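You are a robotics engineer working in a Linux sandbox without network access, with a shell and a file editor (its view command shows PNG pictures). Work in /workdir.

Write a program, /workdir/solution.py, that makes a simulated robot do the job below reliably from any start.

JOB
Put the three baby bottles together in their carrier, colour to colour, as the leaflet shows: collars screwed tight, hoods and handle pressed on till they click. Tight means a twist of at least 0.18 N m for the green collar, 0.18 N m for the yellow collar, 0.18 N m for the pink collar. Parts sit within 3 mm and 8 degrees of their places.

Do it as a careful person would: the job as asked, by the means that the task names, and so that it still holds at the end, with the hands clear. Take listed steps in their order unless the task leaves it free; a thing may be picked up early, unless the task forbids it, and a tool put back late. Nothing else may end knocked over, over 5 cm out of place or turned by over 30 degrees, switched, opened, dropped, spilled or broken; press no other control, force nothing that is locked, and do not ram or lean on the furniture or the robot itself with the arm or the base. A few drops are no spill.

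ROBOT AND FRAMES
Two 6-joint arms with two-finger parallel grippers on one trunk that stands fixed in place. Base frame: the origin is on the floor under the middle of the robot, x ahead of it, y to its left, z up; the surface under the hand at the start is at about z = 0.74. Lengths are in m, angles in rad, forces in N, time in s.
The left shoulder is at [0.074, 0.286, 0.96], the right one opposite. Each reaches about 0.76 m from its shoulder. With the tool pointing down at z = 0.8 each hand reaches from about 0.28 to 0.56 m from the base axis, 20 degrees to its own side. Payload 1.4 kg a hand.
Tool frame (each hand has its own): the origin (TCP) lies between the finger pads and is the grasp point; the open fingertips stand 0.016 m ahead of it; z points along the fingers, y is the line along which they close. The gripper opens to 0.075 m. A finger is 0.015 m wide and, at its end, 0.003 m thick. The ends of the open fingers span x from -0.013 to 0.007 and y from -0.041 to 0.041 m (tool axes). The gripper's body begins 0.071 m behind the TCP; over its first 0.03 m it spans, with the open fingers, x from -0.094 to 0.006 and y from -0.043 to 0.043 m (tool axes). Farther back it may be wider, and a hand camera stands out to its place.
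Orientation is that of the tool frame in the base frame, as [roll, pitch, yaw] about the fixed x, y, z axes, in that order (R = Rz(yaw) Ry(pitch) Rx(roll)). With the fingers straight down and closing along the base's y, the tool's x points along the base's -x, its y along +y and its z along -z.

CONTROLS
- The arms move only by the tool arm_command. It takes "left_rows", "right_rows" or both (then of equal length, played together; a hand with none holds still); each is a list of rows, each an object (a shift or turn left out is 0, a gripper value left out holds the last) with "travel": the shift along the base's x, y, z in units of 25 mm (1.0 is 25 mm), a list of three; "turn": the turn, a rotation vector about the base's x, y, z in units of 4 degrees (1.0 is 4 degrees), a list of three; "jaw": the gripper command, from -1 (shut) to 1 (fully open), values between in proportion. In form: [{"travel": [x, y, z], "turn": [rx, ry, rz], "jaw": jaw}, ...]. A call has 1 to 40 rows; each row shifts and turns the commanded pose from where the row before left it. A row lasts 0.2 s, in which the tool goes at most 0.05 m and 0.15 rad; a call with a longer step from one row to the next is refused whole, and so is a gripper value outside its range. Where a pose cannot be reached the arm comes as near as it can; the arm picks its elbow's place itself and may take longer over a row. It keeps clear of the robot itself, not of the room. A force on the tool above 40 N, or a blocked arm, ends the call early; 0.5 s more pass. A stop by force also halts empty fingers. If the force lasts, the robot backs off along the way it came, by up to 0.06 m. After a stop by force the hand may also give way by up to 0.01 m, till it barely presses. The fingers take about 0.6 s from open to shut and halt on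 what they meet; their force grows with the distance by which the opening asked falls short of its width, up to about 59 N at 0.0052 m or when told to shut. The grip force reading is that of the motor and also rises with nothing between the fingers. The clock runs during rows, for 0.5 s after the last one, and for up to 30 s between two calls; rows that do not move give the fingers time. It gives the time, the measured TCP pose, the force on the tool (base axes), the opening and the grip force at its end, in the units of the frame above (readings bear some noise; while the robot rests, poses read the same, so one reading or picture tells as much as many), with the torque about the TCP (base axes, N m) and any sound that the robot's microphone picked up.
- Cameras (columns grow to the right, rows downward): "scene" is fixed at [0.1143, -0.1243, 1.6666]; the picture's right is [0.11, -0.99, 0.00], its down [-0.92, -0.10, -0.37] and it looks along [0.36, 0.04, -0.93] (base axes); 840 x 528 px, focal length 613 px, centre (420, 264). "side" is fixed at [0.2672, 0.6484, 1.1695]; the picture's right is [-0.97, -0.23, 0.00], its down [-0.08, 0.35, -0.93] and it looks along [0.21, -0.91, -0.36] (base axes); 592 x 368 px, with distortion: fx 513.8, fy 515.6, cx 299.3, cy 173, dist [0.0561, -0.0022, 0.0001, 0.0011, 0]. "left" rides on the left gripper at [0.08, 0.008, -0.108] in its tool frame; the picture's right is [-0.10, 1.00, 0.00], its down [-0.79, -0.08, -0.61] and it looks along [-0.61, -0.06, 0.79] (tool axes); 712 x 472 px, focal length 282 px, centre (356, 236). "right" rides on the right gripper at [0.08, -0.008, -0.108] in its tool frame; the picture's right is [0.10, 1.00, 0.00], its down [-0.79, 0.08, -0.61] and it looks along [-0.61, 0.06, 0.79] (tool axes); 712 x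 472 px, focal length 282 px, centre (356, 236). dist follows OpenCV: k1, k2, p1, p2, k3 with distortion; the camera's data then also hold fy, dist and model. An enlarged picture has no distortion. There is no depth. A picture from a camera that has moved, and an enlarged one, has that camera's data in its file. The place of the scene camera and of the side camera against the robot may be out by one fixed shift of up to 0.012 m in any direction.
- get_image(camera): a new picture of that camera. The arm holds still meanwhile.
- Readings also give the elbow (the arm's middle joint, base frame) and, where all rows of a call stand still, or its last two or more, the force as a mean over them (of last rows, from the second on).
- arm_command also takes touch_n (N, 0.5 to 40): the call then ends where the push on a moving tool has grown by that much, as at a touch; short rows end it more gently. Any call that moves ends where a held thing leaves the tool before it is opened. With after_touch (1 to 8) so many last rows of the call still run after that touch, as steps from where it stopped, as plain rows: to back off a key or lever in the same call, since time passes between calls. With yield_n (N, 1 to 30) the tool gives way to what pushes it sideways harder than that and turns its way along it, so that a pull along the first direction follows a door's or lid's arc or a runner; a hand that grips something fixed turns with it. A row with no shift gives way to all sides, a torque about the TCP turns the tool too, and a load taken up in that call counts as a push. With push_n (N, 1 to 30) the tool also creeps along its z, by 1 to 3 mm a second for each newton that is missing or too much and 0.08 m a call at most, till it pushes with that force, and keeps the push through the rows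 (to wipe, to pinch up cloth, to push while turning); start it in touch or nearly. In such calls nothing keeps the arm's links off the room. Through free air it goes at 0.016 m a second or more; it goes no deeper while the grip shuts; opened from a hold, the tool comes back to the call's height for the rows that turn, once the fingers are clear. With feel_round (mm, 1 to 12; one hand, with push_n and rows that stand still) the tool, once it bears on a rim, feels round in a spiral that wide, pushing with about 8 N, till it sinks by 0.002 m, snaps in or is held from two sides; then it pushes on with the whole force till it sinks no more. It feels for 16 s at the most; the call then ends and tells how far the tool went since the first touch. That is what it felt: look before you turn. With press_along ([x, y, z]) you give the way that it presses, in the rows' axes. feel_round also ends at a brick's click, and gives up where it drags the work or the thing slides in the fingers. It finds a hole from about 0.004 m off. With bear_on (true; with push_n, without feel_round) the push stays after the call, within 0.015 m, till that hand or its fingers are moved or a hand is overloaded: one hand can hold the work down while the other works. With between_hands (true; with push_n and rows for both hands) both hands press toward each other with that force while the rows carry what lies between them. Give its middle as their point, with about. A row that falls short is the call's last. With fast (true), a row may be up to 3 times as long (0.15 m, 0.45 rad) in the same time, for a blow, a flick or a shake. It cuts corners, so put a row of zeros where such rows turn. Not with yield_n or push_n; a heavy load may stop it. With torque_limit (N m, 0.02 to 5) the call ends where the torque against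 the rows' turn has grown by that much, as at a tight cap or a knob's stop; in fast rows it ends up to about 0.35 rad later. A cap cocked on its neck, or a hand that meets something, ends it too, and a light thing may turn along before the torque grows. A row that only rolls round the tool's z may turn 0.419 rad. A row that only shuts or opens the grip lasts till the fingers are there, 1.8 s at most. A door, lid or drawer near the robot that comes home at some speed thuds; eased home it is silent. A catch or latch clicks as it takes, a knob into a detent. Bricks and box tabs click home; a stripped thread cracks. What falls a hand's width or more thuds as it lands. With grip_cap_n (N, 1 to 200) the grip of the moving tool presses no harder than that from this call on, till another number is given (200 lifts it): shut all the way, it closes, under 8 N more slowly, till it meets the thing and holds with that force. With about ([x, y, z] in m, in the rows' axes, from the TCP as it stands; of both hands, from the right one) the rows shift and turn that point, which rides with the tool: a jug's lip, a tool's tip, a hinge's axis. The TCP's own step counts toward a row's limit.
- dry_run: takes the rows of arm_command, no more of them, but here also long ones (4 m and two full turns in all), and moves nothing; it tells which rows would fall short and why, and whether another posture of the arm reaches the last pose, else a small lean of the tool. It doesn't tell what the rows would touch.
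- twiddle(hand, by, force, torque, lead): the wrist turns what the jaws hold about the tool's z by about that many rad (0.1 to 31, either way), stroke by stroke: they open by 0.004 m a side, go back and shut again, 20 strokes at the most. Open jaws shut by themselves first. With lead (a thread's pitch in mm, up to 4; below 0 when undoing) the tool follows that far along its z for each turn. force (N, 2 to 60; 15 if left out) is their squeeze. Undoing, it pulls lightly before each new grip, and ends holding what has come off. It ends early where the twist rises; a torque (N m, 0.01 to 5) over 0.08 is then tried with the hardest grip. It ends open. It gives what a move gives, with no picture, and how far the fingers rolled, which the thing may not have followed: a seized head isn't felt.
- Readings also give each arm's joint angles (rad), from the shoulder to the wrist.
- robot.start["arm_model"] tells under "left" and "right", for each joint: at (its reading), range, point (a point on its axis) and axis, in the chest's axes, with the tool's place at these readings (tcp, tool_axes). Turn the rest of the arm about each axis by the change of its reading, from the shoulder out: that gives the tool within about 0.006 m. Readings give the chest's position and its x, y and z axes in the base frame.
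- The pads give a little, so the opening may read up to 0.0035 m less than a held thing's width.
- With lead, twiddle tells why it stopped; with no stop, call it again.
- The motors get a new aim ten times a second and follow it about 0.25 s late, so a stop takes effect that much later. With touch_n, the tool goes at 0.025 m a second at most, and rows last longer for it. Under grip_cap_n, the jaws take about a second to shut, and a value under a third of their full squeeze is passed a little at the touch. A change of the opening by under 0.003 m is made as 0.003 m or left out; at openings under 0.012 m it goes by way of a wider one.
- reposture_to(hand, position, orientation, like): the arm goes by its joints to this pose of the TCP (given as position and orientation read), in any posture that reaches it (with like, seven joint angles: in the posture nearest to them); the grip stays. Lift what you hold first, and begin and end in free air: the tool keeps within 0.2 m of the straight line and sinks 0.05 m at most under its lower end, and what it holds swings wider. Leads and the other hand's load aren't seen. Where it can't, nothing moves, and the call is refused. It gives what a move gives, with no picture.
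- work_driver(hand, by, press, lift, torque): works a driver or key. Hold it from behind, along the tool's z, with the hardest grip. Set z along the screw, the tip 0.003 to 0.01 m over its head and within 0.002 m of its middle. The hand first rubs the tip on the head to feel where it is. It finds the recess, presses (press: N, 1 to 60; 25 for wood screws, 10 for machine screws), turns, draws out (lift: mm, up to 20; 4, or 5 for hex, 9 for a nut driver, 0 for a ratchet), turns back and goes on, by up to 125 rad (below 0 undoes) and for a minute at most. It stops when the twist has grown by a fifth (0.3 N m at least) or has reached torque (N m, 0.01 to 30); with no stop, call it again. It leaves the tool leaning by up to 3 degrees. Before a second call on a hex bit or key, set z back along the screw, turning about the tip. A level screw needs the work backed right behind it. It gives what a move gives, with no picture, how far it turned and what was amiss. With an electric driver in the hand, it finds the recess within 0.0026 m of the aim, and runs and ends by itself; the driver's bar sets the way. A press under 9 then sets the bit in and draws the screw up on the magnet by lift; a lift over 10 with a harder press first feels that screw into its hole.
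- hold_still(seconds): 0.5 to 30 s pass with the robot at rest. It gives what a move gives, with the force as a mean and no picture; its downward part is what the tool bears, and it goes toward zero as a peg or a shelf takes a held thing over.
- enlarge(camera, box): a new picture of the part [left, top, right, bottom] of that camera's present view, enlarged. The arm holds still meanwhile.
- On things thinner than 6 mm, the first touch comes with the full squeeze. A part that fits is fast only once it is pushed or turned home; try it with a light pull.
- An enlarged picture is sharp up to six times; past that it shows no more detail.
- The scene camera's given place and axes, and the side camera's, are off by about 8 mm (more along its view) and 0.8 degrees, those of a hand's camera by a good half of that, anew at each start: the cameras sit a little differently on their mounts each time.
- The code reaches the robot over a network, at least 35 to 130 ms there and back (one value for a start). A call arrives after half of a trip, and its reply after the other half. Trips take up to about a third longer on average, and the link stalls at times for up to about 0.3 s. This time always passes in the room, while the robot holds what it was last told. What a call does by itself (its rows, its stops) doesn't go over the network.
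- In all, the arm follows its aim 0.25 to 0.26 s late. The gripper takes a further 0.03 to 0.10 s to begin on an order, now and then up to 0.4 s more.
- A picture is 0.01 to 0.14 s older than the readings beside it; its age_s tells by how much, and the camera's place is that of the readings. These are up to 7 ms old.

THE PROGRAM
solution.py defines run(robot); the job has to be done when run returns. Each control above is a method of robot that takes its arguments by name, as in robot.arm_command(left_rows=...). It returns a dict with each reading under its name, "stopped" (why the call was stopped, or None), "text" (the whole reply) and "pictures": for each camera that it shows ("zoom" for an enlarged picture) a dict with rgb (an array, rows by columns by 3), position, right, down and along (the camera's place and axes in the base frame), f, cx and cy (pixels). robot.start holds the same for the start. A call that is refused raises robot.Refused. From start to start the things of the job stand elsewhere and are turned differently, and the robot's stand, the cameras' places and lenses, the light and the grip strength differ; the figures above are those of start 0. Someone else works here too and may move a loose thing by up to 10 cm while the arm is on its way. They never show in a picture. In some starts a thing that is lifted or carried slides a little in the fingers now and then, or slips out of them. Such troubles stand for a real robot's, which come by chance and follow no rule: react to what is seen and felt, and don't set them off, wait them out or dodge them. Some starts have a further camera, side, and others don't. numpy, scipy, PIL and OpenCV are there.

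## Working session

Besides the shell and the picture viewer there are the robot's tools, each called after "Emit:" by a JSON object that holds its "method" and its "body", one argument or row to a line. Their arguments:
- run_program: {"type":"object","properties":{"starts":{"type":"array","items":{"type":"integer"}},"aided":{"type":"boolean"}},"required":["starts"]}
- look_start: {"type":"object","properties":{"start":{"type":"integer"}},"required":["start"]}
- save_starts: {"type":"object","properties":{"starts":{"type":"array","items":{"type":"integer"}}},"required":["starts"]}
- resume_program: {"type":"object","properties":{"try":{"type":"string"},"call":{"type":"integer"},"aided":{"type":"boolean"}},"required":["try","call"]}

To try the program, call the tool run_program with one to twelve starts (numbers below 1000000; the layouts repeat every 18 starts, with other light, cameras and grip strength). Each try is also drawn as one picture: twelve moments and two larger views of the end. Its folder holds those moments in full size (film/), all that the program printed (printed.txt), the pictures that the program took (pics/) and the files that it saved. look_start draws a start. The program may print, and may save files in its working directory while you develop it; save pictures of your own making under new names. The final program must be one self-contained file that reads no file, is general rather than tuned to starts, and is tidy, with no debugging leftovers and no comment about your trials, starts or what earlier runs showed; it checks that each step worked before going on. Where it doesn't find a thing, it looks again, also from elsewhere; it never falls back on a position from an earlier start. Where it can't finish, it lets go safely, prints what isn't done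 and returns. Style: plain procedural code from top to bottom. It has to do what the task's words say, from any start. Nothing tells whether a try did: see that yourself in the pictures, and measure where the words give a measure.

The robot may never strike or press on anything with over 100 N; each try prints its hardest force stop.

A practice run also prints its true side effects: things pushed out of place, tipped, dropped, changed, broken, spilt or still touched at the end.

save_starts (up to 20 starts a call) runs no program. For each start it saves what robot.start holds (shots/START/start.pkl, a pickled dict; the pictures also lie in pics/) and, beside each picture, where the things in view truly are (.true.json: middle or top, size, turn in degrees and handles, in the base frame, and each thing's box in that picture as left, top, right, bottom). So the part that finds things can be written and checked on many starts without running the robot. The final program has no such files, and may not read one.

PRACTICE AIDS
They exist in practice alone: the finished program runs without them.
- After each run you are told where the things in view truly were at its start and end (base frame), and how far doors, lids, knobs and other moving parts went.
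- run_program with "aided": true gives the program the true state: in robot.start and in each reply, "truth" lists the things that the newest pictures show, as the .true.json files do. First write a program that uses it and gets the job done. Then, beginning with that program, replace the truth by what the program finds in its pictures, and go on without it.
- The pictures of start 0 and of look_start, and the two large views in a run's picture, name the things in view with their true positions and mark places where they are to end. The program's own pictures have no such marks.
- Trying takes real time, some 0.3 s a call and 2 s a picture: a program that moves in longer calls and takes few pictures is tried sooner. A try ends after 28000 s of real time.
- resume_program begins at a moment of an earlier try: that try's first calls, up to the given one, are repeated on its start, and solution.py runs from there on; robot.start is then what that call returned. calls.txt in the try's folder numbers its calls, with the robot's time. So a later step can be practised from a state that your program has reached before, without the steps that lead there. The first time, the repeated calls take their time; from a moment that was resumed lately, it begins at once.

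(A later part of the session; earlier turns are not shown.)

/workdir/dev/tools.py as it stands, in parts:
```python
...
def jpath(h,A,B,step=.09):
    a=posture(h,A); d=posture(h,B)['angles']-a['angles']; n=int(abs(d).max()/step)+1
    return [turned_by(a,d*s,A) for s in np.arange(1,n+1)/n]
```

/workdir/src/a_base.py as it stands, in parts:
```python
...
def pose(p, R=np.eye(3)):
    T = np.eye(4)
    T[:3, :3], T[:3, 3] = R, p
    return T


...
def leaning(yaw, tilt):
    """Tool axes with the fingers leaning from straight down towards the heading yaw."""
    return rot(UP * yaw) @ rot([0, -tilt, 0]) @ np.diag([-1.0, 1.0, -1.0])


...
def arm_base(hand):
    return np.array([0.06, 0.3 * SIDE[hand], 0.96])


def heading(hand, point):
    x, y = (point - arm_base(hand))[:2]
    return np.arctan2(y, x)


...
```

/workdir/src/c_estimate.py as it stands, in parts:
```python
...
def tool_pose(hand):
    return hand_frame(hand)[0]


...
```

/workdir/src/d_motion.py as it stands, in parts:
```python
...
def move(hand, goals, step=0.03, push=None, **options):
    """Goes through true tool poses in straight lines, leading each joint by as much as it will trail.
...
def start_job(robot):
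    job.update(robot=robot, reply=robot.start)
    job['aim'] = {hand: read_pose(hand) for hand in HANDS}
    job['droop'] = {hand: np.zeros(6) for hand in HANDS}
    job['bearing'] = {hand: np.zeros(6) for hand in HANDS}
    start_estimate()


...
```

View /workdir/view/a.png

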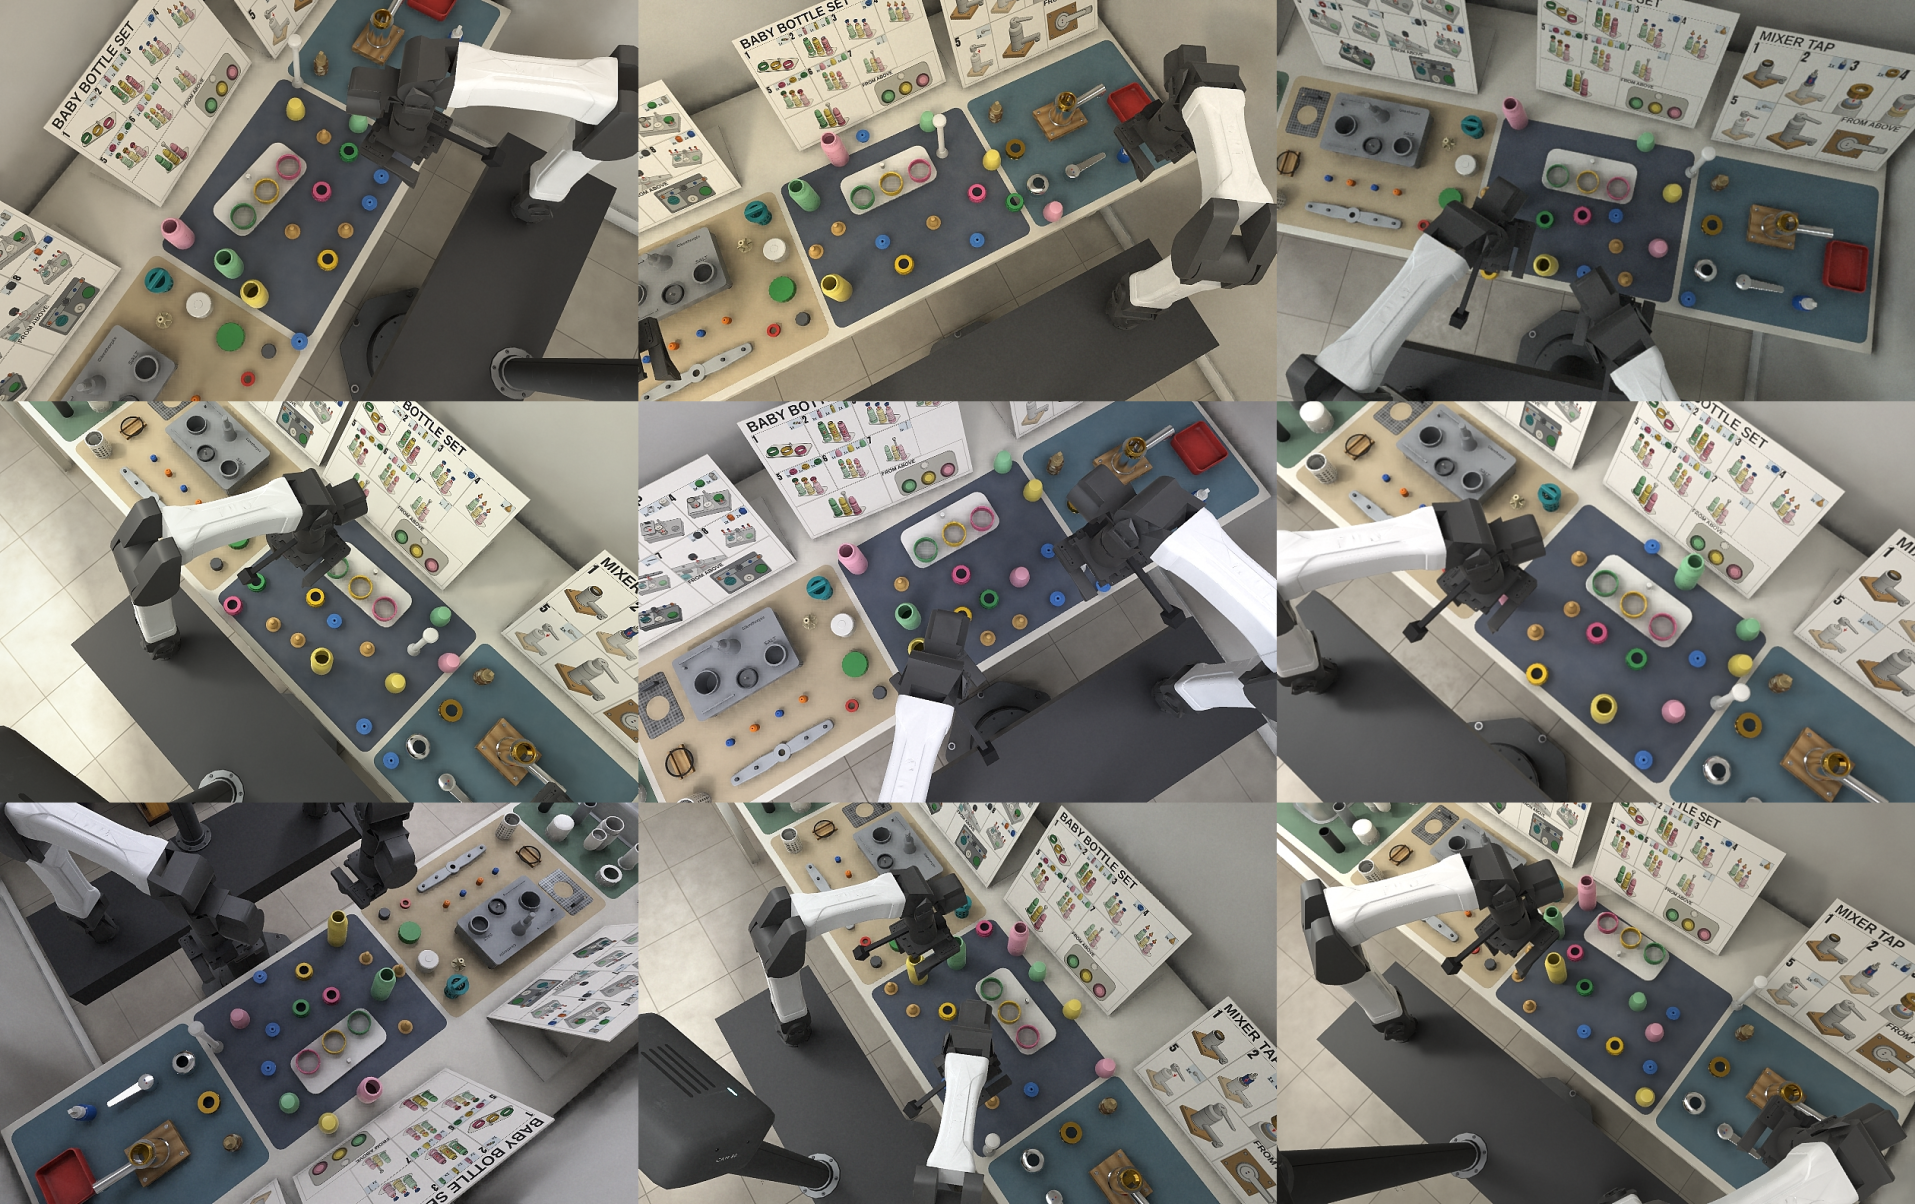

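```bash
cd /workdir; df -h . | tail -1; cat > solution.py <<'E'
import sys; sys.path.insert(0,'/workdir/dev')
from tools import *
def pk(h,hd,r,z,t): 
    hd=hd*DEG*SIDE[h]; return pose(arm_base(h)*[1,1,0]+[r*np.cos(hd),r*np.sin(hd),z],leaning(hd,t*DEG))
def run(robot):
    start_job(robot); D={}; truth={}
    def note(r):
        for t in r.get('truth',[]): truth[(t['name'],tuple(t['centre']))]=t
    def snap(name,cam,box=None):
        r=robot.enlarge(camera=cam,box=box) if box else robot.get_image(camera=cam); note(r)
        p=dict(r['pictures']['zoom' if box else cam]); p['rgb']=cv2.imencode('.png',p['rgb'])[1]
        D[name]=(cam,box,p,{k:v for k,v in job['reply'].items() if k not in('pictures','truth')})
    note(robot.start)
    for h in HANDS:
        T=tool_pose(h); a=heading(h,T[:3,3]); r=np.linalg.norm((T[:3,3]-arm_base(h))[:2]); print(h,T[:3,3],a/DEG,r,end=' ')
        A=pk(h,a/DEG*SIDE[h],min(r,.4),1.03,20)
        print(move(h,[A]+jpath(h,A,pk(h,70,.33,1.03,20)),.04))
    snap('scene','scene'); W,H=job['mount']['scene']['size'].tolist()
    for i in range(2):
        for j in range(2): snap(f'tile{i}{j}','scene',[j*W/2,i*H/2,(j+1)*W/2,(i+1)*H/2])
    for h in HANDS:
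        for k,P in enumerate((pk(h,-12,.3,1.0,12),pk(h,-45,.36,1.0,12))):
            print(move(h,jpath(h,tool_pose(h),P),.04),end=' '); snap(f'{h}{k}',h)
        w,hh=job['mount'][h]['size'].tolist(); snap(f'{h}z',h,[w/4,hh/4,3*w/4,3*hh/4])
        move(h,jpath(h,tool_pose(h),pk(h,70,.33,1.03,20)),.04)
    pickle.dump((D,list(truth.values()),{k:v for k,v in job.items() if k not in('robot','reply')}),open('survey.pkl','wb'))
E
```

```text
/dev/vda        252G  2.6G   79G   4% /
```

Emit:
{"method": "run_program", "body": {
  "starts": [18,19,20,21,22,23],
  "aided": true
}}

```text
start 18: the program ran to its end; ended at 35 s after 22 calls; force stops 0; side effects: none; picture: runs/033_start18/film.png
truly, at the start (base frame, m): bottle carrier middle [0.541, -0.102, 0.753], turned -91.0 degrees; green baby bottle middle [0.564, 0.07, 0.796], turned 32.0 degrees; vent insert middle [0.27, -0.057, 0.749], turned 95.0 degrees; bottle teat middle [0.403, 0.004, 0.758], turned 17.0 degrees; yellow baby bottle middle [0.419, 0.123, 0.796], turned 146.0 degrees; vent insert middle [0.299, -0.263, 0.749], turned 97.0 degrees; bottle teat middle [0.339, 0.101, 0.758], turned -174.0 degrees; pink baby bottle middle [0.655, 0.108, 0.796], turned -172.0 degrees; vent insert middle [0.641, -0.209, 0.749], turned 138.0 degrees; bottle teat middle [0.636, -0.132, 0.758], turned -140.0 degrees; green collar middle [0.323, 0.011, 0.749], turned -106.0 degrees; green hood middle [0.628, -0.334, 0.763], turned -98.0 degrees; yellow collar middle [0.379, -0.071, 0.749], turned 63.0 degrees; yellow hood middle [0.482, -0.278, 0.763], turned 141.0 degrees; pink collar middle [0.397, -0.252, 0.749], turned -83.0 degrees; pink hood middle [0.302, -0.17, 0.763], turned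 -168.0 degrees
truly, at the end (base frame, m): bottle carrier middle [0.541, -0.102, 0.753], turned -91.0 degrees; green baby bottle middle [0.564, 0.07, 0.796], turned 32.0 degrees; vent insert middle [0.27, -0.057, 0.749], turned 95.0 degrees; bottle teat middle [0.403, 0.004, 0.758], turned 17.0 degrees; yellow baby bottle middle [0.419, 0.123, 0.796], turned 146.0 degrees; vent insert middle [0.299, -0.263, 0.749], turned 97.0 degrees; bottle teat middle [0.339, 0.101, 0.758], turned -174.0 degrees; pink baby bottle middle [0.655, 0.108, 0.796], turned -172.0 degrees; vent insert middle [0.641, -0.209, 0.749], turned 138.0 degrees; bottle teat middle [0.636, -0.132, 0.758], turned -140.0 degrees; green collar middle [0.323, 0.011, 0.749], turned -106.0 degrees; green hood middle [0.628, -0.334, 0.763], turned -98.0 degrees; yellow collar middle [0.379, -0.071, 0.749], turned 63.0 degrees; yellow hood middle [0.482, -0.278, 0.763], turned 141.0 degrees; pink collar middle [0.397, -0.252, 0.749], turned -83.0 degrees; pink hood middle [0.302, -0.17, 0.763], turned -168.0 degrees
left [0.32 0.1  0.96] -36.94395505334796 0.324940271434613 None
right [ 0.33 -0.23  0.98] 15.439454502902993 0.27533624897568426 None
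None None None None

start 19: the program ran to its end; ended at 33 s after 22 calls; force stops 0; side effects: none; picture: runs/033_start19/film.png
truly, at the start (base frame, m): bottle carrier middle [0.572, -0.084, 0.753], turned -99.0 degrees; green baby bottle middle [0.524, 0.099, 0.796], turned 173.0 degrees; vent insert middle [0.319, 0.154, 0.749], turned -89.0 degrees; bottle teat middle [0.357, -0.099, 0.758], turned -41.0 degrees; yellow baby bottle middle [0.444, 0.123, 0.796], turned 29.0 degrees; vent insert middle [0.351, -0.248, 0.749], turned 83.0 degrees; bottle teat middle [0.457, -0.036, 0.758], turned 23.0 degrees; pink baby bottle middle [0.652, 0.102, 0.796], turned -32.0 degrees; vent insert middle [0.343, -0.18, 0.749], turned -159.0 degrees; bottle teat middle [0.516, -0.269, 0.758], turned 111.0 degrees; green collar middle [0.445, -0.263, 0.749], turned 10.0 degrees; green hood middle [0.463, -0.34, 0.763], turned 61.0 degrees; yellow collar middle [0.357, -0.021, 0.749], turned -168.0 degrees; yellow hood middle [0.607, -0.291, 0.763], turned -66.0 degrees; pink collar middle [0.449, -0.148, 0.749], turned 171.0 degrees; pink hood middle [0.364, -0.348, 0.763], turned 89.0 degrees
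truly, at the end (base frame, m): bottle carrier middle [0.572, -0.084, 0.753], turned -99.0 degrees; green baby bottle middle [0.524, 0.099, 0.796], turned 173.0 degrees; vent insert middle [0.319, 0.154, 0.749], turned -89.0 degrees; bottle teat middle [0.357, -0.099, 0.758], turned -41.0 degrees; yellow baby bottle middle [0.444, 0.123, 0.796], turned 29.0 degrees; vent insert middle [0.351, -0.248, 0.749], turned 83.0 degrees; bottle teat middle [0.457, -0.036, 0.758], turned 23.0 degrees; pink baby bottle middle [0.652, 0.102, 0.796], turned -32.0 degrees; vent insert middle [0.343, -0.18, 0.749], turned -159.0 degrees; bottle teat middle [0.516, -0.269, 0.758], turned 111.0 degrees; green collar middle [0.445, -0.263, 0.749], turned 10.0 degrees; green hood middle [0.463, -0.34, 0.763], turned 61.0 degrees; yellow collar middle [0.357, -0.021, 0.749], turned -168.0 degrees; yellow hood middle [0.607, -0.291, 0.763], turned -66.0 degrees; pink collar middle [0.449, -0.148, 0.749], turned 171.0 degrees; pink hood middle [0.364, -0.348, 0.763], turned 89.0 degrees
left [0.3  0.4  0.95] 22.541517617039062 0.2587694726972252 None
right [ 0.34 -0.27  0.98] 5.420153401502108 0.2826638462909609 None
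None None None None

start 20: the program ran to its end; ended at 30 s after 22 calls; force stops 0; side effects: none; picture: runs/033_start20/film.png
truly, at the start (base frame, m): bottle carrier middle [0.582, -0.005, 0.753], turned -90.0 degrees; green baby bottle middle [0.615, 0.189, 0.796], turned 56.0 degrees; vent insert middle [0.717, 0.006, 0.749], turned 16.0 degrees; bottle teat middle [0.495, 0.222, 0.758], turned 109.0 degrees; yellow baby bottle middle [0.382, 0.203, 0.796], turned 130.0 degrees; vent insert middle [0.442, 0.073, 0.749], turned 161.0 degrees; bottle teat middle [0.523, 0.154, 0.758], turned -112.0 degrees; pink baby bottle middle [0.692, 0.081, 0.796], turned -176.0 degrees; vent insert middle [0.345, -0.125, 0.749], turned 114.0 degrees; bottle teat middle [0.433, -0.054, 0.758], turned 159.0 degrees; green collar middle [0.389, -0.25, 0.749], turned -95.0 degrees; green hood middle [0.677, -0.159, 0.763], turned 12.0 degrees; yellow collar middle [0.372, 0.051, 0.749], turned -24.0 degrees; yellow hood middle [0.509, -0.253, 0.763], turned 165.0 degrees; pink collar middle [0.45, -0.18, 0.749], turned 172.0 degrees; pink hood middle [0.325, -0.32, 0.763], turned 106.0 degrees
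truly, at the end (base frame, m): bottle carrier middle [0.582, -0.005, 0.753], turned -90.0 degrees; green baby bottle middle [0.615, 0.189, 0.796], turned 56.0 degrees; vent insert middle [0.717, 0.006, 0.749], turned 16.0 degrees; bottle teat middle [0.495, 0.222, 0.758], turned 109.0 degrees; yellow baby bottle middle [0.382, 0.203, 0.796], turned 130.0 degrees; vent insert middle [0.442, 0.073, 0.749], turned 161.0 degrees; bottle teat middle [0.523, 0.154, 0.758], turned -112.0 degrees; pink baby bottle middle [0.692, 0.081, 0.796], turned -176.0 degrees; vent insert middle [0.345, -0.125, 0.749], turned 114.0 degrees; bottle teat middle [0.433, -0.054, 0.758], turned 159.0 degrees; green collar middle [0.389, -0.25, 0.749], turned -95.0 degrees; green hood middle [0.677, -0.159, 0.763], turned 12.0 degrees; yellow collar middle [0.372, 0.051, 0.749], turned -24.0 degrees; yellow hood middle [0.509, -0.253, 0.763], turned 165.0 degrees; pink collar middle [0.45, -0.18, 0.749], turned 172.0 degrees; pink hood middle [0.325, -0.32, 0.763], turned 106.0 degrees
left [0.26 0.46 1.01] 39.572327386416575 0.2579068242602355 None
right [ 0.27 -0.46  1.02] -38.017682860756565 0.2605922869157873 None
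None None None None

start 21: the program ran to its end; ended at 33 s after 22 calls; force stops 0; side effects: none; picture: runs/033_start21/film.png
truly, at the start (base frame, m): bottle carrier middle [0.623, 0.047, 0.753], turned -91.0 degrees; green baby bottle middle [0.514, 0.226, 0.796], turned -10.0 degrees; vent insert middle [0.387, 0.012, 0.749], turned 104.0 degrees; bottle teat middle [0.529, 0.289, 0.758], turned -88.0 degrees; yellow baby bottle middle [0.385, 0.099, 0.796], turned -64.0 degrees; vent insert middle [0.536, -0.037, 0.749], turned -1.0 degrees; bottle teat middle [0.391, -0.088, 0.758], turned 126.0 degrees; pink baby bottle middle [0.73, 0.255, 0.796], turned 29.0 degrees; vent insert middle [0.376, -0.242, 0.749], turned 49.0 degrees; bottle teat middle [0.464, -0.051, 0.758], turned -78.0 degrees; green collar middle [0.493, 0.131, 0.749], turned -9.0 degrees; green hood middle [0.736, -0.075, 0.763], turned -151.0 degrees; yellow collar middle [0.347, 0.234, 0.749], turned 96.0 degrees; yellow hood middle [0.62, -0.163, 0.763], turned -79.0 degrees; pink collar middle [0.521, 0.044, 0.749], turned 142.0 degrees; pink hood middle [0.48, -0.152, 0.763], turned 91.0 degrees
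truly, at the end (base frame, m): bottle carrier middle [0.623, 0.047, 0.753], turned -91.0 degrees; green baby bottle middle [0.514, 0.226, 0.796], turned -10.0 degrees; vent insert middle [0.387, 0.012, 0.749], turned 104.0 degrees; bottle teat middle [0.529, 0.289, 0.758], turned -88.0 degrees; yellow baby bottle middle [0.385, 0.099, 0.796], turned -64.0 degrees; vent insert middle [0.536, -0.037, 0.749], turned -1.0 degrees; bottle teat middle [0.391, -0.088, 0.758], turned 126.0 degrees; pink baby bottle middle [0.73, 0.255, 0.796], turned 29.0 degrees; vent insert middle [0.376, -0.242, 0.749], turned 49.0 degrees; bottle teat middle [0.464, -0.051, 0.758], turned -78.0 degrees; green collar middle [0.493, 0.131, 0.749], turned -9.0 degrees; green hood middle [0.736, -0.075, 0.763], turned -151.0 degrees; yellow collar middle [0.347, 0.234, 0.749], turned 96.0 degrees; yellow hood middle [0.62, -0.163, 0.763], turned -79.0 degrees; pink collar middle [0.521, 0.044, 0.749], turned 142.0 degrees; pink hood middle [0.48, -0.152, 0.763], turned 91.0 degrees
left [0.34 0.21 0.96] -18.631166478815928 0.2954849573159351 None
right [ 0.27 -0.44  0.95] -33.72093476764017 0.25740866341286966 None
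None None None None

start 22: the program ran to its end; ended at 35 s after 22 calls; force stops 0; side effects: none; picture: runs/033_start22/film.png
truly, at the start (base frame, m): bottle carrier middle [0.482, -0.005, 0.753], turned -90.0 degrees; green baby bottle middle [0.427, 0.183, 0.796], turned -94.0 degrees; vent insert middle [0.334, 0.121, 0.749], turned -102.0 degrees; bottle teat middle [0.324, 0.245, 0.758], turned -63.0 degrees; yellow baby bottle middle [0.312, 0.056, 0.796], turned -90.0 degrees; vent insert middle [0.322, -0.191, 0.749], turned -169.0 degrees; bottle teat middle [0.251, 0.211, 0.758], turned -69.0 degrees; pink baby bottle middle [0.498, 0.222, 0.796], turned -102.0 degrees; vent insert middle [0.238, -0.317, 0.749], turned 177.0 degrees; bottle teat middle [0.312, -0.254, 0.758], turned 117.0 degrees; green collar middle [0.388, -0.057, 0.749], turned 171.0 degrees; green hood middle [0.524, -0.23, 0.763], turned -78.0 degrees; yellow collar middle [0.585, -0.009, 0.749], turned 146.0 degrees; yellow hood middle [0.421, -0.236, 0.763], turned 53.0 degrees; pink collar middle [0.31, -0.068, 0.749], turned 44.0 degrees; pink hood middle [0.235, -0.082, 0.763], turned 26.0 degrees
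truly, at the end (base frame, m): bottle carrier middle [0.482, -0.005, 0.753], turned -90.0 degrees; green baby bottle middle [0.427, 0.183, 0.796], turned -94.0 degrees; vent insert middle [0.334, 0.121, 0.749], turned -102.0 degrees; bottle teat middle [0.324, 0.245, 0.758], turned -63.0 degrees; yellow baby bottle middle [0.312, 0.056, 0.796], turned -90.0 degrees; vent insert middle [0.322, -0.191, 0.749], turned -169.0 degrees; bottle teat middle [0.251, 0.211, 0.758], turned -69.0 degrees; pink baby bottle middle [0.498, 0.222, 0.796], turned -102.0 degrees; vent insert middle [0.238, -0.317, 0.749], turned 177.0 degrees; bottle teat middle [0.312, -0.254, 0.758], turned 117.0 degrees; green collar middle [0.388, -0.057, 0.749], turned 171.0 degrees; green hood middle [0.524, -0.23, 0.763], turned -78.0 degrees; yellow collar middle [0.585, -0.009, 0.749], turned 146.0 degrees; yellow hood middle [0.421, -0.236, 0.763], turned 53.0 degrees; pink collar middle [0.31, -0.068, 0.749], turned 44.0 degrees; pink hood middle [0.235, -0.082, 0.763], turned 26.0 degrees
left [0.35 0.19 0.96] -20.079913967941614 0.30844918544227024 None
right [ 0.35 -0.18  0.96] 22.893866297248525 0.3184882572403573 None
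None None None None

start 23: the program ran to its end; ended at 32 s after 22 calls; force stops 1, the hardest at 40 N; side effects: none; picture: runs/033_start23/film.png
truly, at the start (base frame, m): bottle carrier middle [0.487, 0.12, 0.753], turned -88.0 degrees; green baby bottle middle [0.417, 0.304, 0.796], turned -82.0 degrees; vent insert middle [0.367, 0.105, 0.749], turned -21.0 degrees; bottle teat middle [0.276, 0.133, 0.758], turned 163.0 degrees; yellow baby bottle middle [0.276, 0.054, 0.796], turned 105.0 degrees; vent insert middle [0.238, -0.199, 0.749], turned 172.0 degrees; bottle teat middle [0.377, 0.006, 0.758], turned -56.0 degrees; pink baby bottle middle [0.533, 0.316, 0.796], turned -49.0 degrees; vent insert middle [0.247, -0.109, 0.749], turned 66.0 degrees; bottle teat middle [0.261, 0.2, 0.758], turned -53.0 degrees; green collar middle [0.301, 0.302, 0.749], turned 28.0 degrees; green hood middle [0.554, -0.06, 0.763], turned 124.0 degrees; yellow collar middle [0.376, 0.177, 0.749], turned 49.0 degrees; yellow hood middle [0.366, -0.093, 0.763], turned 70.0 degrees; pink collar middle [0.223, 0.298, 0.749], turned -152.0 degrees; pink hood middle [0.487, -0.146, 0.763], turned 154.0 degrees
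truly, at the end (base frame, m): bottle carrier middle [0.487, 0.12, 0.753], turned -88.0 degrees; green baby bottle middle [0.417, 0.304, 0.796], turned -82.0 degrees; vent insert middle [0.367, 0.105, 0.749], turned -21.0 degrees; bottle teat middle [0.276, 0.133, 0.758], turned 163.0 degrees; yellow baby bottle middle [0.276, 0.054, 0.796], turned 105.0 degrees; vent insert middle [0.238, -0.199, 0.749], turned 172.0 degrees; bottle teat middle [0.377, 0.006, 0.758], turned -56.0 degrees; pink baby bottle middle [0.533, 0.316, 0.796], turned -49.0 degrees; vent insert middle [0.247, -0.109, 0.749], turned 66.0 degrees; bottle teat middle [0.261, 0.2, 0.758], turned -53.0 degrees; green collar middle [0.301, 0.302, 0.749], turned 28.0 degrees; green hood middle [0.554, -0.06, 0.763], turned 124.0 degrees; yellow collar middle [0.376, 0.177, 0.749], turned 49.0 degrees; yellow hood middle [0.366, -0.093, 0.763], turned 70.0 degrees; pink collar middle [0.223, 0.298, 0.749], turned -152.0 degrees; pink hood middle [0.487, -0.146, 0.763], turned 154.0 degrees
left [0.34 0.21 0.96] -17.999956685421406 0.29157040316191213 None
right [ 0.29 -0.42  0.98] -26.2702212947194 0.2607289780595935 stopped in row 15 (right hand): the force on the tool passed its limit at 40 N (the readings are from after the stop); the commanded pose is now the measured one
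None None None None
```

View /workdir/runs/033_start23/film.png

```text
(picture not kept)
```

```bash
cd /workdir; sed -i 's/pk(h,70,.33,1.03,20)/pk(h,42,.25,1.02,10)/g; s/min(r,.4),1.03,20/min(r,.4),1.02,10/; s/; print(h,T\[:3,3\],a\/DEG,r,end=. .)//' solution.py; grep -n "pk(" solution.py | cut -c1-150
```

```text
3:def pk(h,hd,r,z,t): 
16:        A=pk(h,a/DEG*SIDE[h],min(r,.4),1.02,10)
17:        print(move(h,[A]+jpath(h,A,pk(h,42,.25,1.02,10)),.04))
22:        for k,P in enumerate((pk(h,-12,.3,1.0,12),pk(h,-45,.36,1.0,12))):
25:        move(h,jpath(h,tool_pose(h),pk(h,42,.25,1.02,10)),.04)
```

Emit:
{"method": "run_program", "body": {
  "starts": [24,25,27,28,30,31,33,34],
  "aided": true
}}

```text
start 24: the program ran to its end; ended at 30 s after 22 calls; force stops 0; side effects: none; picture: runs/034_start24/film.png
truly, at the start (base frame, m): bottle carrier middle [0.611, -0.124, 0.753], turned -91.0 degrees; green baby bottle middle [0.471, 0.063, 0.796], turned 66.0 degrees; vent insert middle [0.445, -0.292, 0.749], turned -98.0 degrees; bottle teat middle [0.344, -0.066, 0.758], turned 52.0 degrees; yellow baby bottle middle [0.392, 0.077, 0.796], turned 9.0 degrees; vent insert middle [0.339, -0.248, 0.749], turned 130.0 degrees; bottle teat middle [0.554, 0.041, 0.758], turned -103.0 degrees; pink baby bottle middle [0.648, 0.106, 0.796], turned 137.0 degrees; vent insert middle [0.312, -0.357, 0.749], turned 114.0 degrees; bottle teat middle [0.338, -0.148, 0.758], turned -72.0 degrees; green collar middle [0.419, -0.114, 0.749], turned 6.0 degrees; green hood middle [0.689, -0.319, 0.763], turned 38.0 degrees; yellow collar middle [0.416, -0.041, 0.749], turned 91.0 degrees; yellow hood middle [0.589, -0.343, 0.763], turned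 27.0 degrees; pink collar middle [0.501, -0.089, 0.749], turned -149.0 degrees; pink hood middle [0.426, -0.203, 0.763], turned -147.0 degrees
truly, at the end (base frame, m): bottle carrier middle [0.611, -0.124, 0.753], turned -91.0 degrees; green baby bottle middle [0.471, 0.063, 0.796], turned 66.0 degrees; vent insert middle [0.445, -0.292, 0.749], turned -98.0 degrees; bottle teat middle [0.344, -0.066, 0.758], turned 52.0 degrees; yellow baby bottle middle [0.392, 0.077, 0.796], turned 9.0 degrees; vent insert middle [0.339, -0.248, 0.749], turned 130.0 degrees; bottle teat middle [0.554, 0.041, 0.758], turned -103.0 degrees; pink baby bottle middle [0.648, 0.106, 0.796], turned 137.0 degrees; vent insert middle [0.312, -0.357, 0.749], turned 114.0 degrees; bottle teat middle [0.338, -0.148, 0.758], turned -72.0 degrees; green collar middle [0.419, -0.114, 0.749], turned 6.0 degrees; green hood middle [0.689, -0.319, 0.763], turned 38.0 degrees; yellow collar middle [0.416, -0.041, 0.749], turned 91.0 degrees; yellow hood middle [0.589, -0.343, 0.763], turned 27.0 degrees; pink collar middle [0.501, -0.089, 0.749], turned -149.0 degrees; pink hood middle [0.426, -0.203, 0.763], turned -147.0 degrees
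None
None
None None None None

start 25: the program ran to its end; ended at 28 s after 22 calls; force stops 0; side effects: none; picture: runs/034_start25/film.png
truly, at the start (base frame, m): bottle carrier middle [0.482, -0.053, 0.753], turned -88.0 degrees; green baby bottle middle [0.487, 0.158, 0.796], turned 23.0 degrees; vent insert middle [0.376, -0.046, 0.749], turned -2.0 degrees; bottle teat middle [0.35, 0.033, 0.758], turned 102.0 degrees; yellow baby bottle middle [0.316, 0.112, 0.796], turned 124.0 degrees; vent insert middle [0.288, -0.284, 0.749], turned 139.0 degrees; bottle teat middle [0.243, 0.146, 0.758], turned 3.0 degrees; pink baby bottle middle [0.571, 0.138, 0.796], turned -83.0 degrees; vent insert middle [0.223, -0.232, 0.749], turned -171.0 degrees; bottle teat middle [0.284, -0.006, 0.758], turned -106.0 degrees; green collar middle [0.586, -0.173, 0.749], turned 170.0 degrees; green hood middle [0.57, -0.264, 0.763], turned -15.0 degrees; yellow collar middle [0.292, -0.177, 0.749], turned -174.0 degrees; yellow hood middle [0.48, -0.272, 0.763], turned -55.0 degrees; pink collar middle [0.295, -0.079, 0.749], turned -144.0 degrees; pink hood middle [0.356, -0.298, 0.763], turned 83.0 degrees
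truly, at the end (base frame, m): bottle carrier middle [0.482, -0.053, 0.753], turned -88.0 degrees; green baby bottle middle [0.487, 0.158, 0.796], turned 23.0 degrees; vent insert middle [0.376, -0.046, 0.749], turned -2.0 degrees; bottle teat middle [0.35, 0.033, 0.758], turned 102.0 degrees; yellow baby bottle middle [0.316, 0.112, 0.796], turned 124.0 degrees; vent insert middle [0.288, -0.284, 0.749], turned 139.0 degrees; bottle teat middle [0.243, 0.146, 0.758], turned 3.0 degrees; pink baby bottle middle [0.571, 0.138, 0.796], turned -83.0 degrees; vent insert middle [0.223, -0.232, 0.749], turned -171.0 degrees; bottle teat middle [0.284, -0.006, 0.758], turned -106.0 degrees; green collar middle [0.586, -0.173, 0.749], turned 170.0 degrees; green hood middle [0.57, -0.264, 0.763], turned -15.0 degrees; yellow collar middle [0.292, -0.177, 0.749], turned -174.0 degrees; yellow hood middle [0.48, -0.272, 0.763], turned -55.0 degrees; pink collar middle [0.295, -0.079, 0.749], turned -144.0 degrees; pink hood middle [0.356, -0.298, 0.763], turned 83.0 degrees
None
None
None None None None

start 27: the program ran to its end; ended at 28 s after 22 calls; force stops 0; side effects: none; picture: runs/034_start27/film.png
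truly, at the start (base frame, m): bottle carrier middle [0.577, -0.041, 0.753], turned -89.0 degrees; green baby bottle middle [0.678, -0.091, 0.796], turned 72.0 degrees; vent insert middle [0.691, 0.011, 0.749], turned 72.0 degrees; bottle teat middle [0.471, 0.056, 0.758], turned -146.0 degrees; yellow baby bottle middle [0.348, -0.131, 0.796], turned -104.0 degrees; vent insert middle [0.552, -0.213, 0.749], turned 67.0 degrees; bottle teat middle [0.569, 0.118, 0.758], turned 165.0 degrees; pink baby bottle middle [0.406, 0.171, 0.796], turned 63.0 degrees; vent insert middle [0.326, -0.25, 0.749], turned -136.0 degrees; bottle teat middle [0.384, 0.081, 0.758], turned -65.0 degrees; green collar middle [0.473, -0.117, 0.749], turned -145.0 degrees; green hood middle [0.671, -0.258, 0.763], turned -82.0 degrees; yellow collar middle [0.319, 0.019, 0.749], turned 178.0 degrees; yellow hood middle [0.598, -0.289, 0.763], turned -96.0 degrees; pink collar middle [0.464, -0.02, 0.749], turned -180.0 degrees; pink hood middle [0.437, -0.24, 0.763], turned 92.0 degrees
truly, at the end (base frame, m): bottle carrier middle [0.577, -0.041, 0.753], turned -89.0 degrees; green baby bottle middle [0.678, -0.091, 0.796], turned 72.0 degrees; vent insert middle [0.691, 0.011, 0.749], turned 72.0 degrees; bottle teat middle [0.471, 0.056, 0.758], turned -146.0 degrees; yellow baby bottle middle [0.348, -0.131, 0.796], turned -104.0 degrees; vent insert middle [0.552, -0.213, 0.749], turned 67.0 degrees; bottle teat middle [0.569, 0.118, 0.758], turned 165.0 degrees; pink baby bottle middle [0.406, 0.171, 0.796], turned 63.0 degrees; vent insert middle [0.326, -0.25, 0.749], turned -136.0 degrees; bottle teat middle [0.384, 0.081, 0.758], turned -65.0 degrees; green collar middle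 [0.473, -0.117, 0.749], turned -145.0 degrees; green hood middle [0.671, -0.258, 0.763], turned -82.0 degrees; yellow collar middle [0.319, 0.019, 0.749], turned 178.0 degrees; yellow hood middle [0.598, -0.289, 0.763], turned -96.0 degrees; pink collar middle [0.464, -0.02, 0.749], turned -180.0 degrees; pink hood middle [0.437, -0.24, 0.763], turned 92.0 degrees
None
None
None None None None

start 28: the program ran to its end; ended at 25 s after 22 calls; force stops 0; side effects: none; picture: runs/034_start28/film.png
truly, at the start (base frame, m): bottle carrier middle [0.584, -0.011, 0.753], turned -88.0 degrees; green baby bottle middle [0.527, 0.159, 0.796], turned 83.0 degrees; vent insert middle [0.453, -0.111, 0.749], turned -17.0 degrees; bottle teat middle [0.51, 0.232, 0.758], turned -42.0 degrees; yellow baby bottle middle [0.346, 0.16, 0.796], turned -157.0 degrees; vent insert middle [0.524, -0.17, 0.749], turned -134.0 degrees; bottle teat middle [0.435, 0.186, 0.758], turned -14.0 degrees; pink baby bottle middle [0.7, -0.019, 0.796], turned 6.0 degrees; vent insert middle [0.322, -0.061, 0.749], turned 89.0 degrees; bottle teat middle [0.632, 0.152, 0.758], turned -156.0 degrees; green collar middle [0.448, -0.025, 0.749], turned 6.0 degrees; green hood middle [0.616, -0.175, 0.763], turned 90.0 degrees; yellow collar middle [0.373, 0.037, 0.749], turned -91.0 degrees; yellow hood middle [0.703, -0.129, 0.763], turned -8.0 degrees; pink collar middle [0.466, 0.053, 0.749], turned 67.0 degrees; pink hood middle [0.384, -0.16, 0.763], turned -43.0 degrees
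truly, at the end (base frame, m): bottle carrier middle [0.584, -0.011, 0.753], turned -88.0 degrees; green baby bottle middle [0.527, 0.159, 0.796], turned 83.0 degrees; vent insert middle [0.453, -0.111, 0.749], turned -17.0 degrees; bottle teat middle [0.51, 0.232, 0.758], turned -42.0 degrees; yellow baby bottle middle [0.346, 0.16, 0.796], turned -157.0 degrees; vent insert middle [0.524, -0.17, 0.749], turned -134.0 degrees; bottle teat middle [0.435, 0.186, 0.758], turned -14.0 degrees; pink baby bottle middle [0.7, -0.019, 0.796], turned 6.0 degrees; vent insert middle [0.322, -0.061, 0.749], turned 89.0 degrees; bottle teat middle [0.632, 0.152, 0.758], turned -156.0 degrees; green collar middle [0.448, -0.025, 0.749], turned 6.0 degrees; green hood middle [0.616, -0.175, 0.763], turned 90.0 degrees; yellow collar middle [0.373, 0.037, 0.749], turned -91.0 degrees; yellow hood middle [0.703, -0.129, 0.763], turned -8.0 degrees; pink collar middle [0.466, 0.053, 0.749], turned 67.0 degrees; pink hood middle [0.384, -0.16, 0.763], turned -43.0 degrees
None
None
None None None None

start 30: the program ran to its end; ended at 28 s after 22 calls; force stops 0; side effects: none; picture: runs/034_start30/film.png
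truly, at the start (base frame, m): bottle carrier middle [0.532, 0.095, 0.753], turned -90.0 degrees; green baby bottle middle [0.486, 0.289, 0.796], turned 51.0 degrees; vent insert middle [0.292, 0.033, 0.749], turned 46.0 degrees; bottle teat middle [0.307, 0.32, 0.758], turned 141.0 degrees; yellow baby bottle middle [0.382, 0.308, 0.796], turned -166.0 degrees; vent insert middle [0.366, 0.112, 0.749], turned -50.0 degrees; bottle teat middle [0.353, -0.059, 0.758], turned 155.0 degrees; pink baby bottle middle [0.638, 0.233, 0.796], turned 159.0 degrees; vent insert middle [0.444, -0.089, 0.749], turned 91.0 degrees; bottle teat middle [0.321, 0.238, 0.758], turned -22.0 degrees; green collar middle [0.376, 0.01, 0.749], turned -106.0 degrees; green hood middle [0.639, 0.145, 0.763], turned 7.0 degrees; yellow collar middle [0.391, 0.186, 0.749], turned -148.0 degrees; yellow hood middle [0.649, 0.015, 0.763], turned -113.0 degrees; pink collar middle [0.6, 0.325, 0.749], turned 97.0 degrees; pink hood middle [0.622, -0.147, 0.763], turned 111.0 degrees
truly, at the end (base frame, m): bottle carrier middle [0.532, 0.095, 0.753], turned -90.0 degrees; green baby bottle middle [0.486, 0.289, 0.796], turned 51.0 degrees; vent insert middle [0.292, 0.033, 0.749], turned 46.0 degrees; bottle teat middle [0.307, 0.32, 0.758], turned 141.0 degrees; yellow baby bottle middle [0.382, 0.308, 0.796], turned -166.0 degrees; vent insert middle [0.366, 0.112, 0.749], turned -50.0 degrees; bottle teat middle [0.353, -0.059, 0.758], turned 155.0 degrees; pink baby bottle middle [0.638, 0.233, 0.796], turned 159.0 degrees; vent insert middle [0.444, -0.089, 0.749], turned 91.0 degrees; bottle teat middle [0.321, 0.238, 0.758], turned -22.0 degrees; green collar middle [0.376,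 0.01, 0.749], turned -106.0 degrees; green hood middle [0.639, 0.145, 0.763], turned 7.0 degrees; yellow collar middle [0.391, 0.186, 0.749], turned -148.0 degrees; yellow hood middle [0.649, 0.015, 0.763], turned -113.0 degrees; pink collar middle [0.6, 0.325, 0.749], turned 97.0 degrees; pink hood middle [0.622, -0.147, 0.763], turned 111.0 degrees
None
None
None None None None

start 31: the program ran to its end; ended at 29 s after 22 calls; force stops 0; side effects: none; picture: runs/034_start31/film.png
truly, at the start (base frame, m): bottle carrier middle [0.58, 0.055, 0.753], turned 92.0 degrees; green baby bottle middle [0.494, 0.229, 0.796], turned 27.0 degrees; vent insert middle [0.325, -0.006, 0.749], turned -49.0 degrees; bottle teat middle [0.291, 0.147, 0.758], turned 46.0 degrees; yellow baby bottle middle [0.401, 0.144, 0.796], turned -153.0 degrees; vent insert middle [0.501, -0.153, 0.749], turned 23.0 degrees; bottle teat middle [0.336, 0.226, 0.758], turned -60.0 degrees; pink baby bottle middle [0.618, 0.218, 0.796], turned 169.0 degrees; vent insert middle [0.355, -0.188, 0.749], turned -5.0 degrees; bottle teat middle [0.409, 0.244, 0.758], turned -62.0 degrees; green collar middle [0.418, 0.066, 0.749], turned -90.0 degrees; green hood middle [0.471, -0.065, 0.763], turned -162.0 degrees; yellow collar middle [0.344, -0.089, 0.749], turned -170.0 degrees; yellow hood middle [0.291, -0.221, 0.763], turned 108.0 degrees; pink collar middle [0.478, 0.148, 0.749], turned 69.0 degrees; pink hood middle [0.432, -0.146, 0.763], turned -34.0 degrees
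truly, at the end (base frame, m): bottle carrier middle [0.58, 0.055, 0.753], turned 92.0 degrees; green baby bottle middle [0.494, 0.229, 0.796], turned 27.0 degrees; vent insert middle [0.325, -0.006, 0.749], turned -49.0 degrees; bottle teat middle [0.291, 0.147, 0.758], turned 46.0 degrees; yellow baby bottle middle [0.401, 0.144, 0.796], turned -153.0 degrees; vent insert middle [0.501, -0.153, 0.749], turned 23.0 degrees; bottle teat middle [0.336, 0.226, 0.758], turned -60.0 degrees; pink baby bottle middle [0.618, 0.218, 0.796], turned 169.0 degrees; vent insert middle [0.355, -0.188, 0.749], turned -5.0 degrees; bottle teat middle [0.409, 0.244, 0.758], turned -62.0 degrees; green collar middle [0.418, 0.066, 0.749], turned -90.0 degrees; green hood middle [0.471, -0.065, 0.763], turned -162.0 degrees; yellow collar middle [0.344, -0.089, 0.749], turned -170.0 degrees; yellow hood middle [0.291, -0.221, 0.763], turned 108.0 degrees; pink collar middle [0.478, 0.148, 0.749], turned 69.0 degrees; pink hood middle [0.432, -0.146, 0.763], turned -34.0 degrees
None
None
None None None None

start 33: the program ran to its end; ended at 29 s after 22 calls; force stops 0; side effects: none; picture: runs/034_start33/film.png
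truly, at the start (base frame, m): bottle carrier middle [0.554, -0.137, 0.753], turned -94.0 degrees; green baby bottle middle [0.571, 0.045, 0.796], turned 56.0 degrees; vent insert middle [0.349, 0.063, 0.749], turned 101.0 degrees; bottle teat middle [0.452, -0.037, 0.758], turned -140.0 degrees; yellow baby bottle middle [0.471, 0.085, 0.796], turned -94.0 degrees; vent insert middle [0.467, -0.304, 0.749], turned 71.0 degrees; bottle teat middle [0.392, -0.043, 0.758], turned 4.0 degrees; pink baby bottle middle [0.661, 0.036, 0.796], turned -116.0 degrees; vent insert middle [0.34, -0.17, 0.749], turned -32.0 degrees; bottle teat middle [0.386, 0.145, 0.758], turned 160.0 degrees; green collar middle [0.661, -0.237, 0.749], turned 15.0 degrees; green hood middle [0.727, -0.335, 0.763], turned -3.0 degrees; yellow collar middle [0.312, -0.022, 0.749], turned 88.0 degrees; yellow hood middle [0.349, -0.107, 0.763], turned 3.0 degrees; pink collar middle [0.426, -0.105, 0.749], turned -164.0 degrees; pink hood middle [0.427, -0.18, 0.763], turned 55.0 degrees
truly, at the end (base frame, m): bottle carrier middle [0.554, -0.137, 0.753], turned -94.0 degrees; green baby bottle middle [0.571, 0.045, 0.796], turned 56.0 degrees; vent insert middle [0.349, 0.063, 0.749], turned 101.0 degrees; bottle teat middle [0.452, -0.037, 0.758], turned -140.0 degrees; yellow baby bottle middle [0.471, 0.085, 0.796], turned -94.0 degrees; vent insert middle [0.467, -0.304, 0.749], turned 71.0 degrees; bottle teat middle [0.392, -0.043, 0.758], turned 4.0 degrees; pink baby bottle middle [0.661, 0.036, 0.796], turned -116.0 degrees; vent insert middle [0.34, -0.17, 0.749], turned -32.0 degrees; bottle teat middle [0.386, 0.145, 0.758], turned 160.0 degrees; green collar middle [0.661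, -0.237, 0.749], turned 15.0 degrees; green hood middle [0.727, -0.335, 0.763], turned -3.0 degrees; yellow collar middle [0.312, -0.022, 0.749], turned 88.0 degrees; yellow hood middle [0.349, -0.107, 0.763], turned 3.0 degrees; pink collar middle [0.426, -0.105, 0.749], turned -164.0 degrees; pink hood middle [0.427, -0.18, 0.763], turned 55.0 degrees
None
None
None None None None

start 34: the program ran to its end; ended at 29 s after 22 calls; force stops 0; side effects: none; picture: runs/034_start34/film.png
truly, at the start (base frame, m): bottle carrier middle [0.486, -0.032, 0.753], turned -89.0 degrees; green baby bottle middle [0.585, 0.044, 0.796], turned -80.0 degrees; vent insert middle [0.339, -0.28, 0.749], turned 124.0 degrees; bottle teat middle [0.345, 0.044, 0.758], turned -80.0 degrees; yellow baby bottle middle [0.35, 0.118, 0.796], turned -161.0 degrees; vent insert middle [0.25, 0.194, 0.749], turned -17.0 degrees; bottle teat middle [0.225, 0.133, 0.758], turned -61.0 degrees; pink baby bottle middle [0.441, 0.146, 0.796], turned -99.0 degrees; vent insert middle [0.347, -0.032, 0.749], turned 22.0 degrees; bottle teat middle [0.237, -0.065, 0.758], turned 145.0 degrees; green collar middle [0.449, -0.193, 0.749], turned -101.0 degrees; green hood middle [0.563, -0.305, 0.763], turned -57.0 degrees; yellow collar middle [0.379, -0.113, 0.749], turned 70.0 degrees; yellow hood middle [0.286, -0.139, 0.763], turned 164.0 degrees; pink collar middle [0.545, 0.159, 0.749], turned -64.0 degrees; pink hood middle [0.598, -0.159, 0.763], turned -166.0 degrees
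truly, at the end (base frame, m): bottle carrier middle [0.486, -0.032, 0.753], turned -89.0 degrees; green baby bottle middle [0.585, 0.044, 0.796], turned -80.0 degrees; vent insert middle [0.339, -0.28, 0.749], turned 124.0 degrees; bottle teat middle [0.345, 0.044, 0.758], turned -80.0 degrees; yellow baby bottle middle [0.35, 0.118, 0.796], turned -161.0 degrees; vent insert middle [0.25, 0.194, 0.749], turned -17.0 degrees; bottle teat middle [0.225, 0.133, 0.758], turned -61.0 degrees; pink baby bottle middle [0.441, 0.146, 0.796], turned -99.0 degrees; vent insert middle [0.347, -0.032, 0.749], turned 22.0 degrees; bottle teat middle [0.237, -0.065, 0.758], turned 145.0 degrees; green collar middle [0.449, -0.193, 0.749], turned -101.0 degrees; green hood middle [0.563, -0.305, 0.763], turned -57.0 degrees; yellow collar middle [0.379, -0.113, 0.749], turned 70.0 degrees; yellow hood middle [0.286, -0.139, 0.763], turned 164.0 degrees; pink collar middle [0.545, 0.159, 0.749], turned -64.0 degrees; pink hood middle [0.598, -0.159, 0.763], turned -166.0 degrees
None
None
None None None None
```

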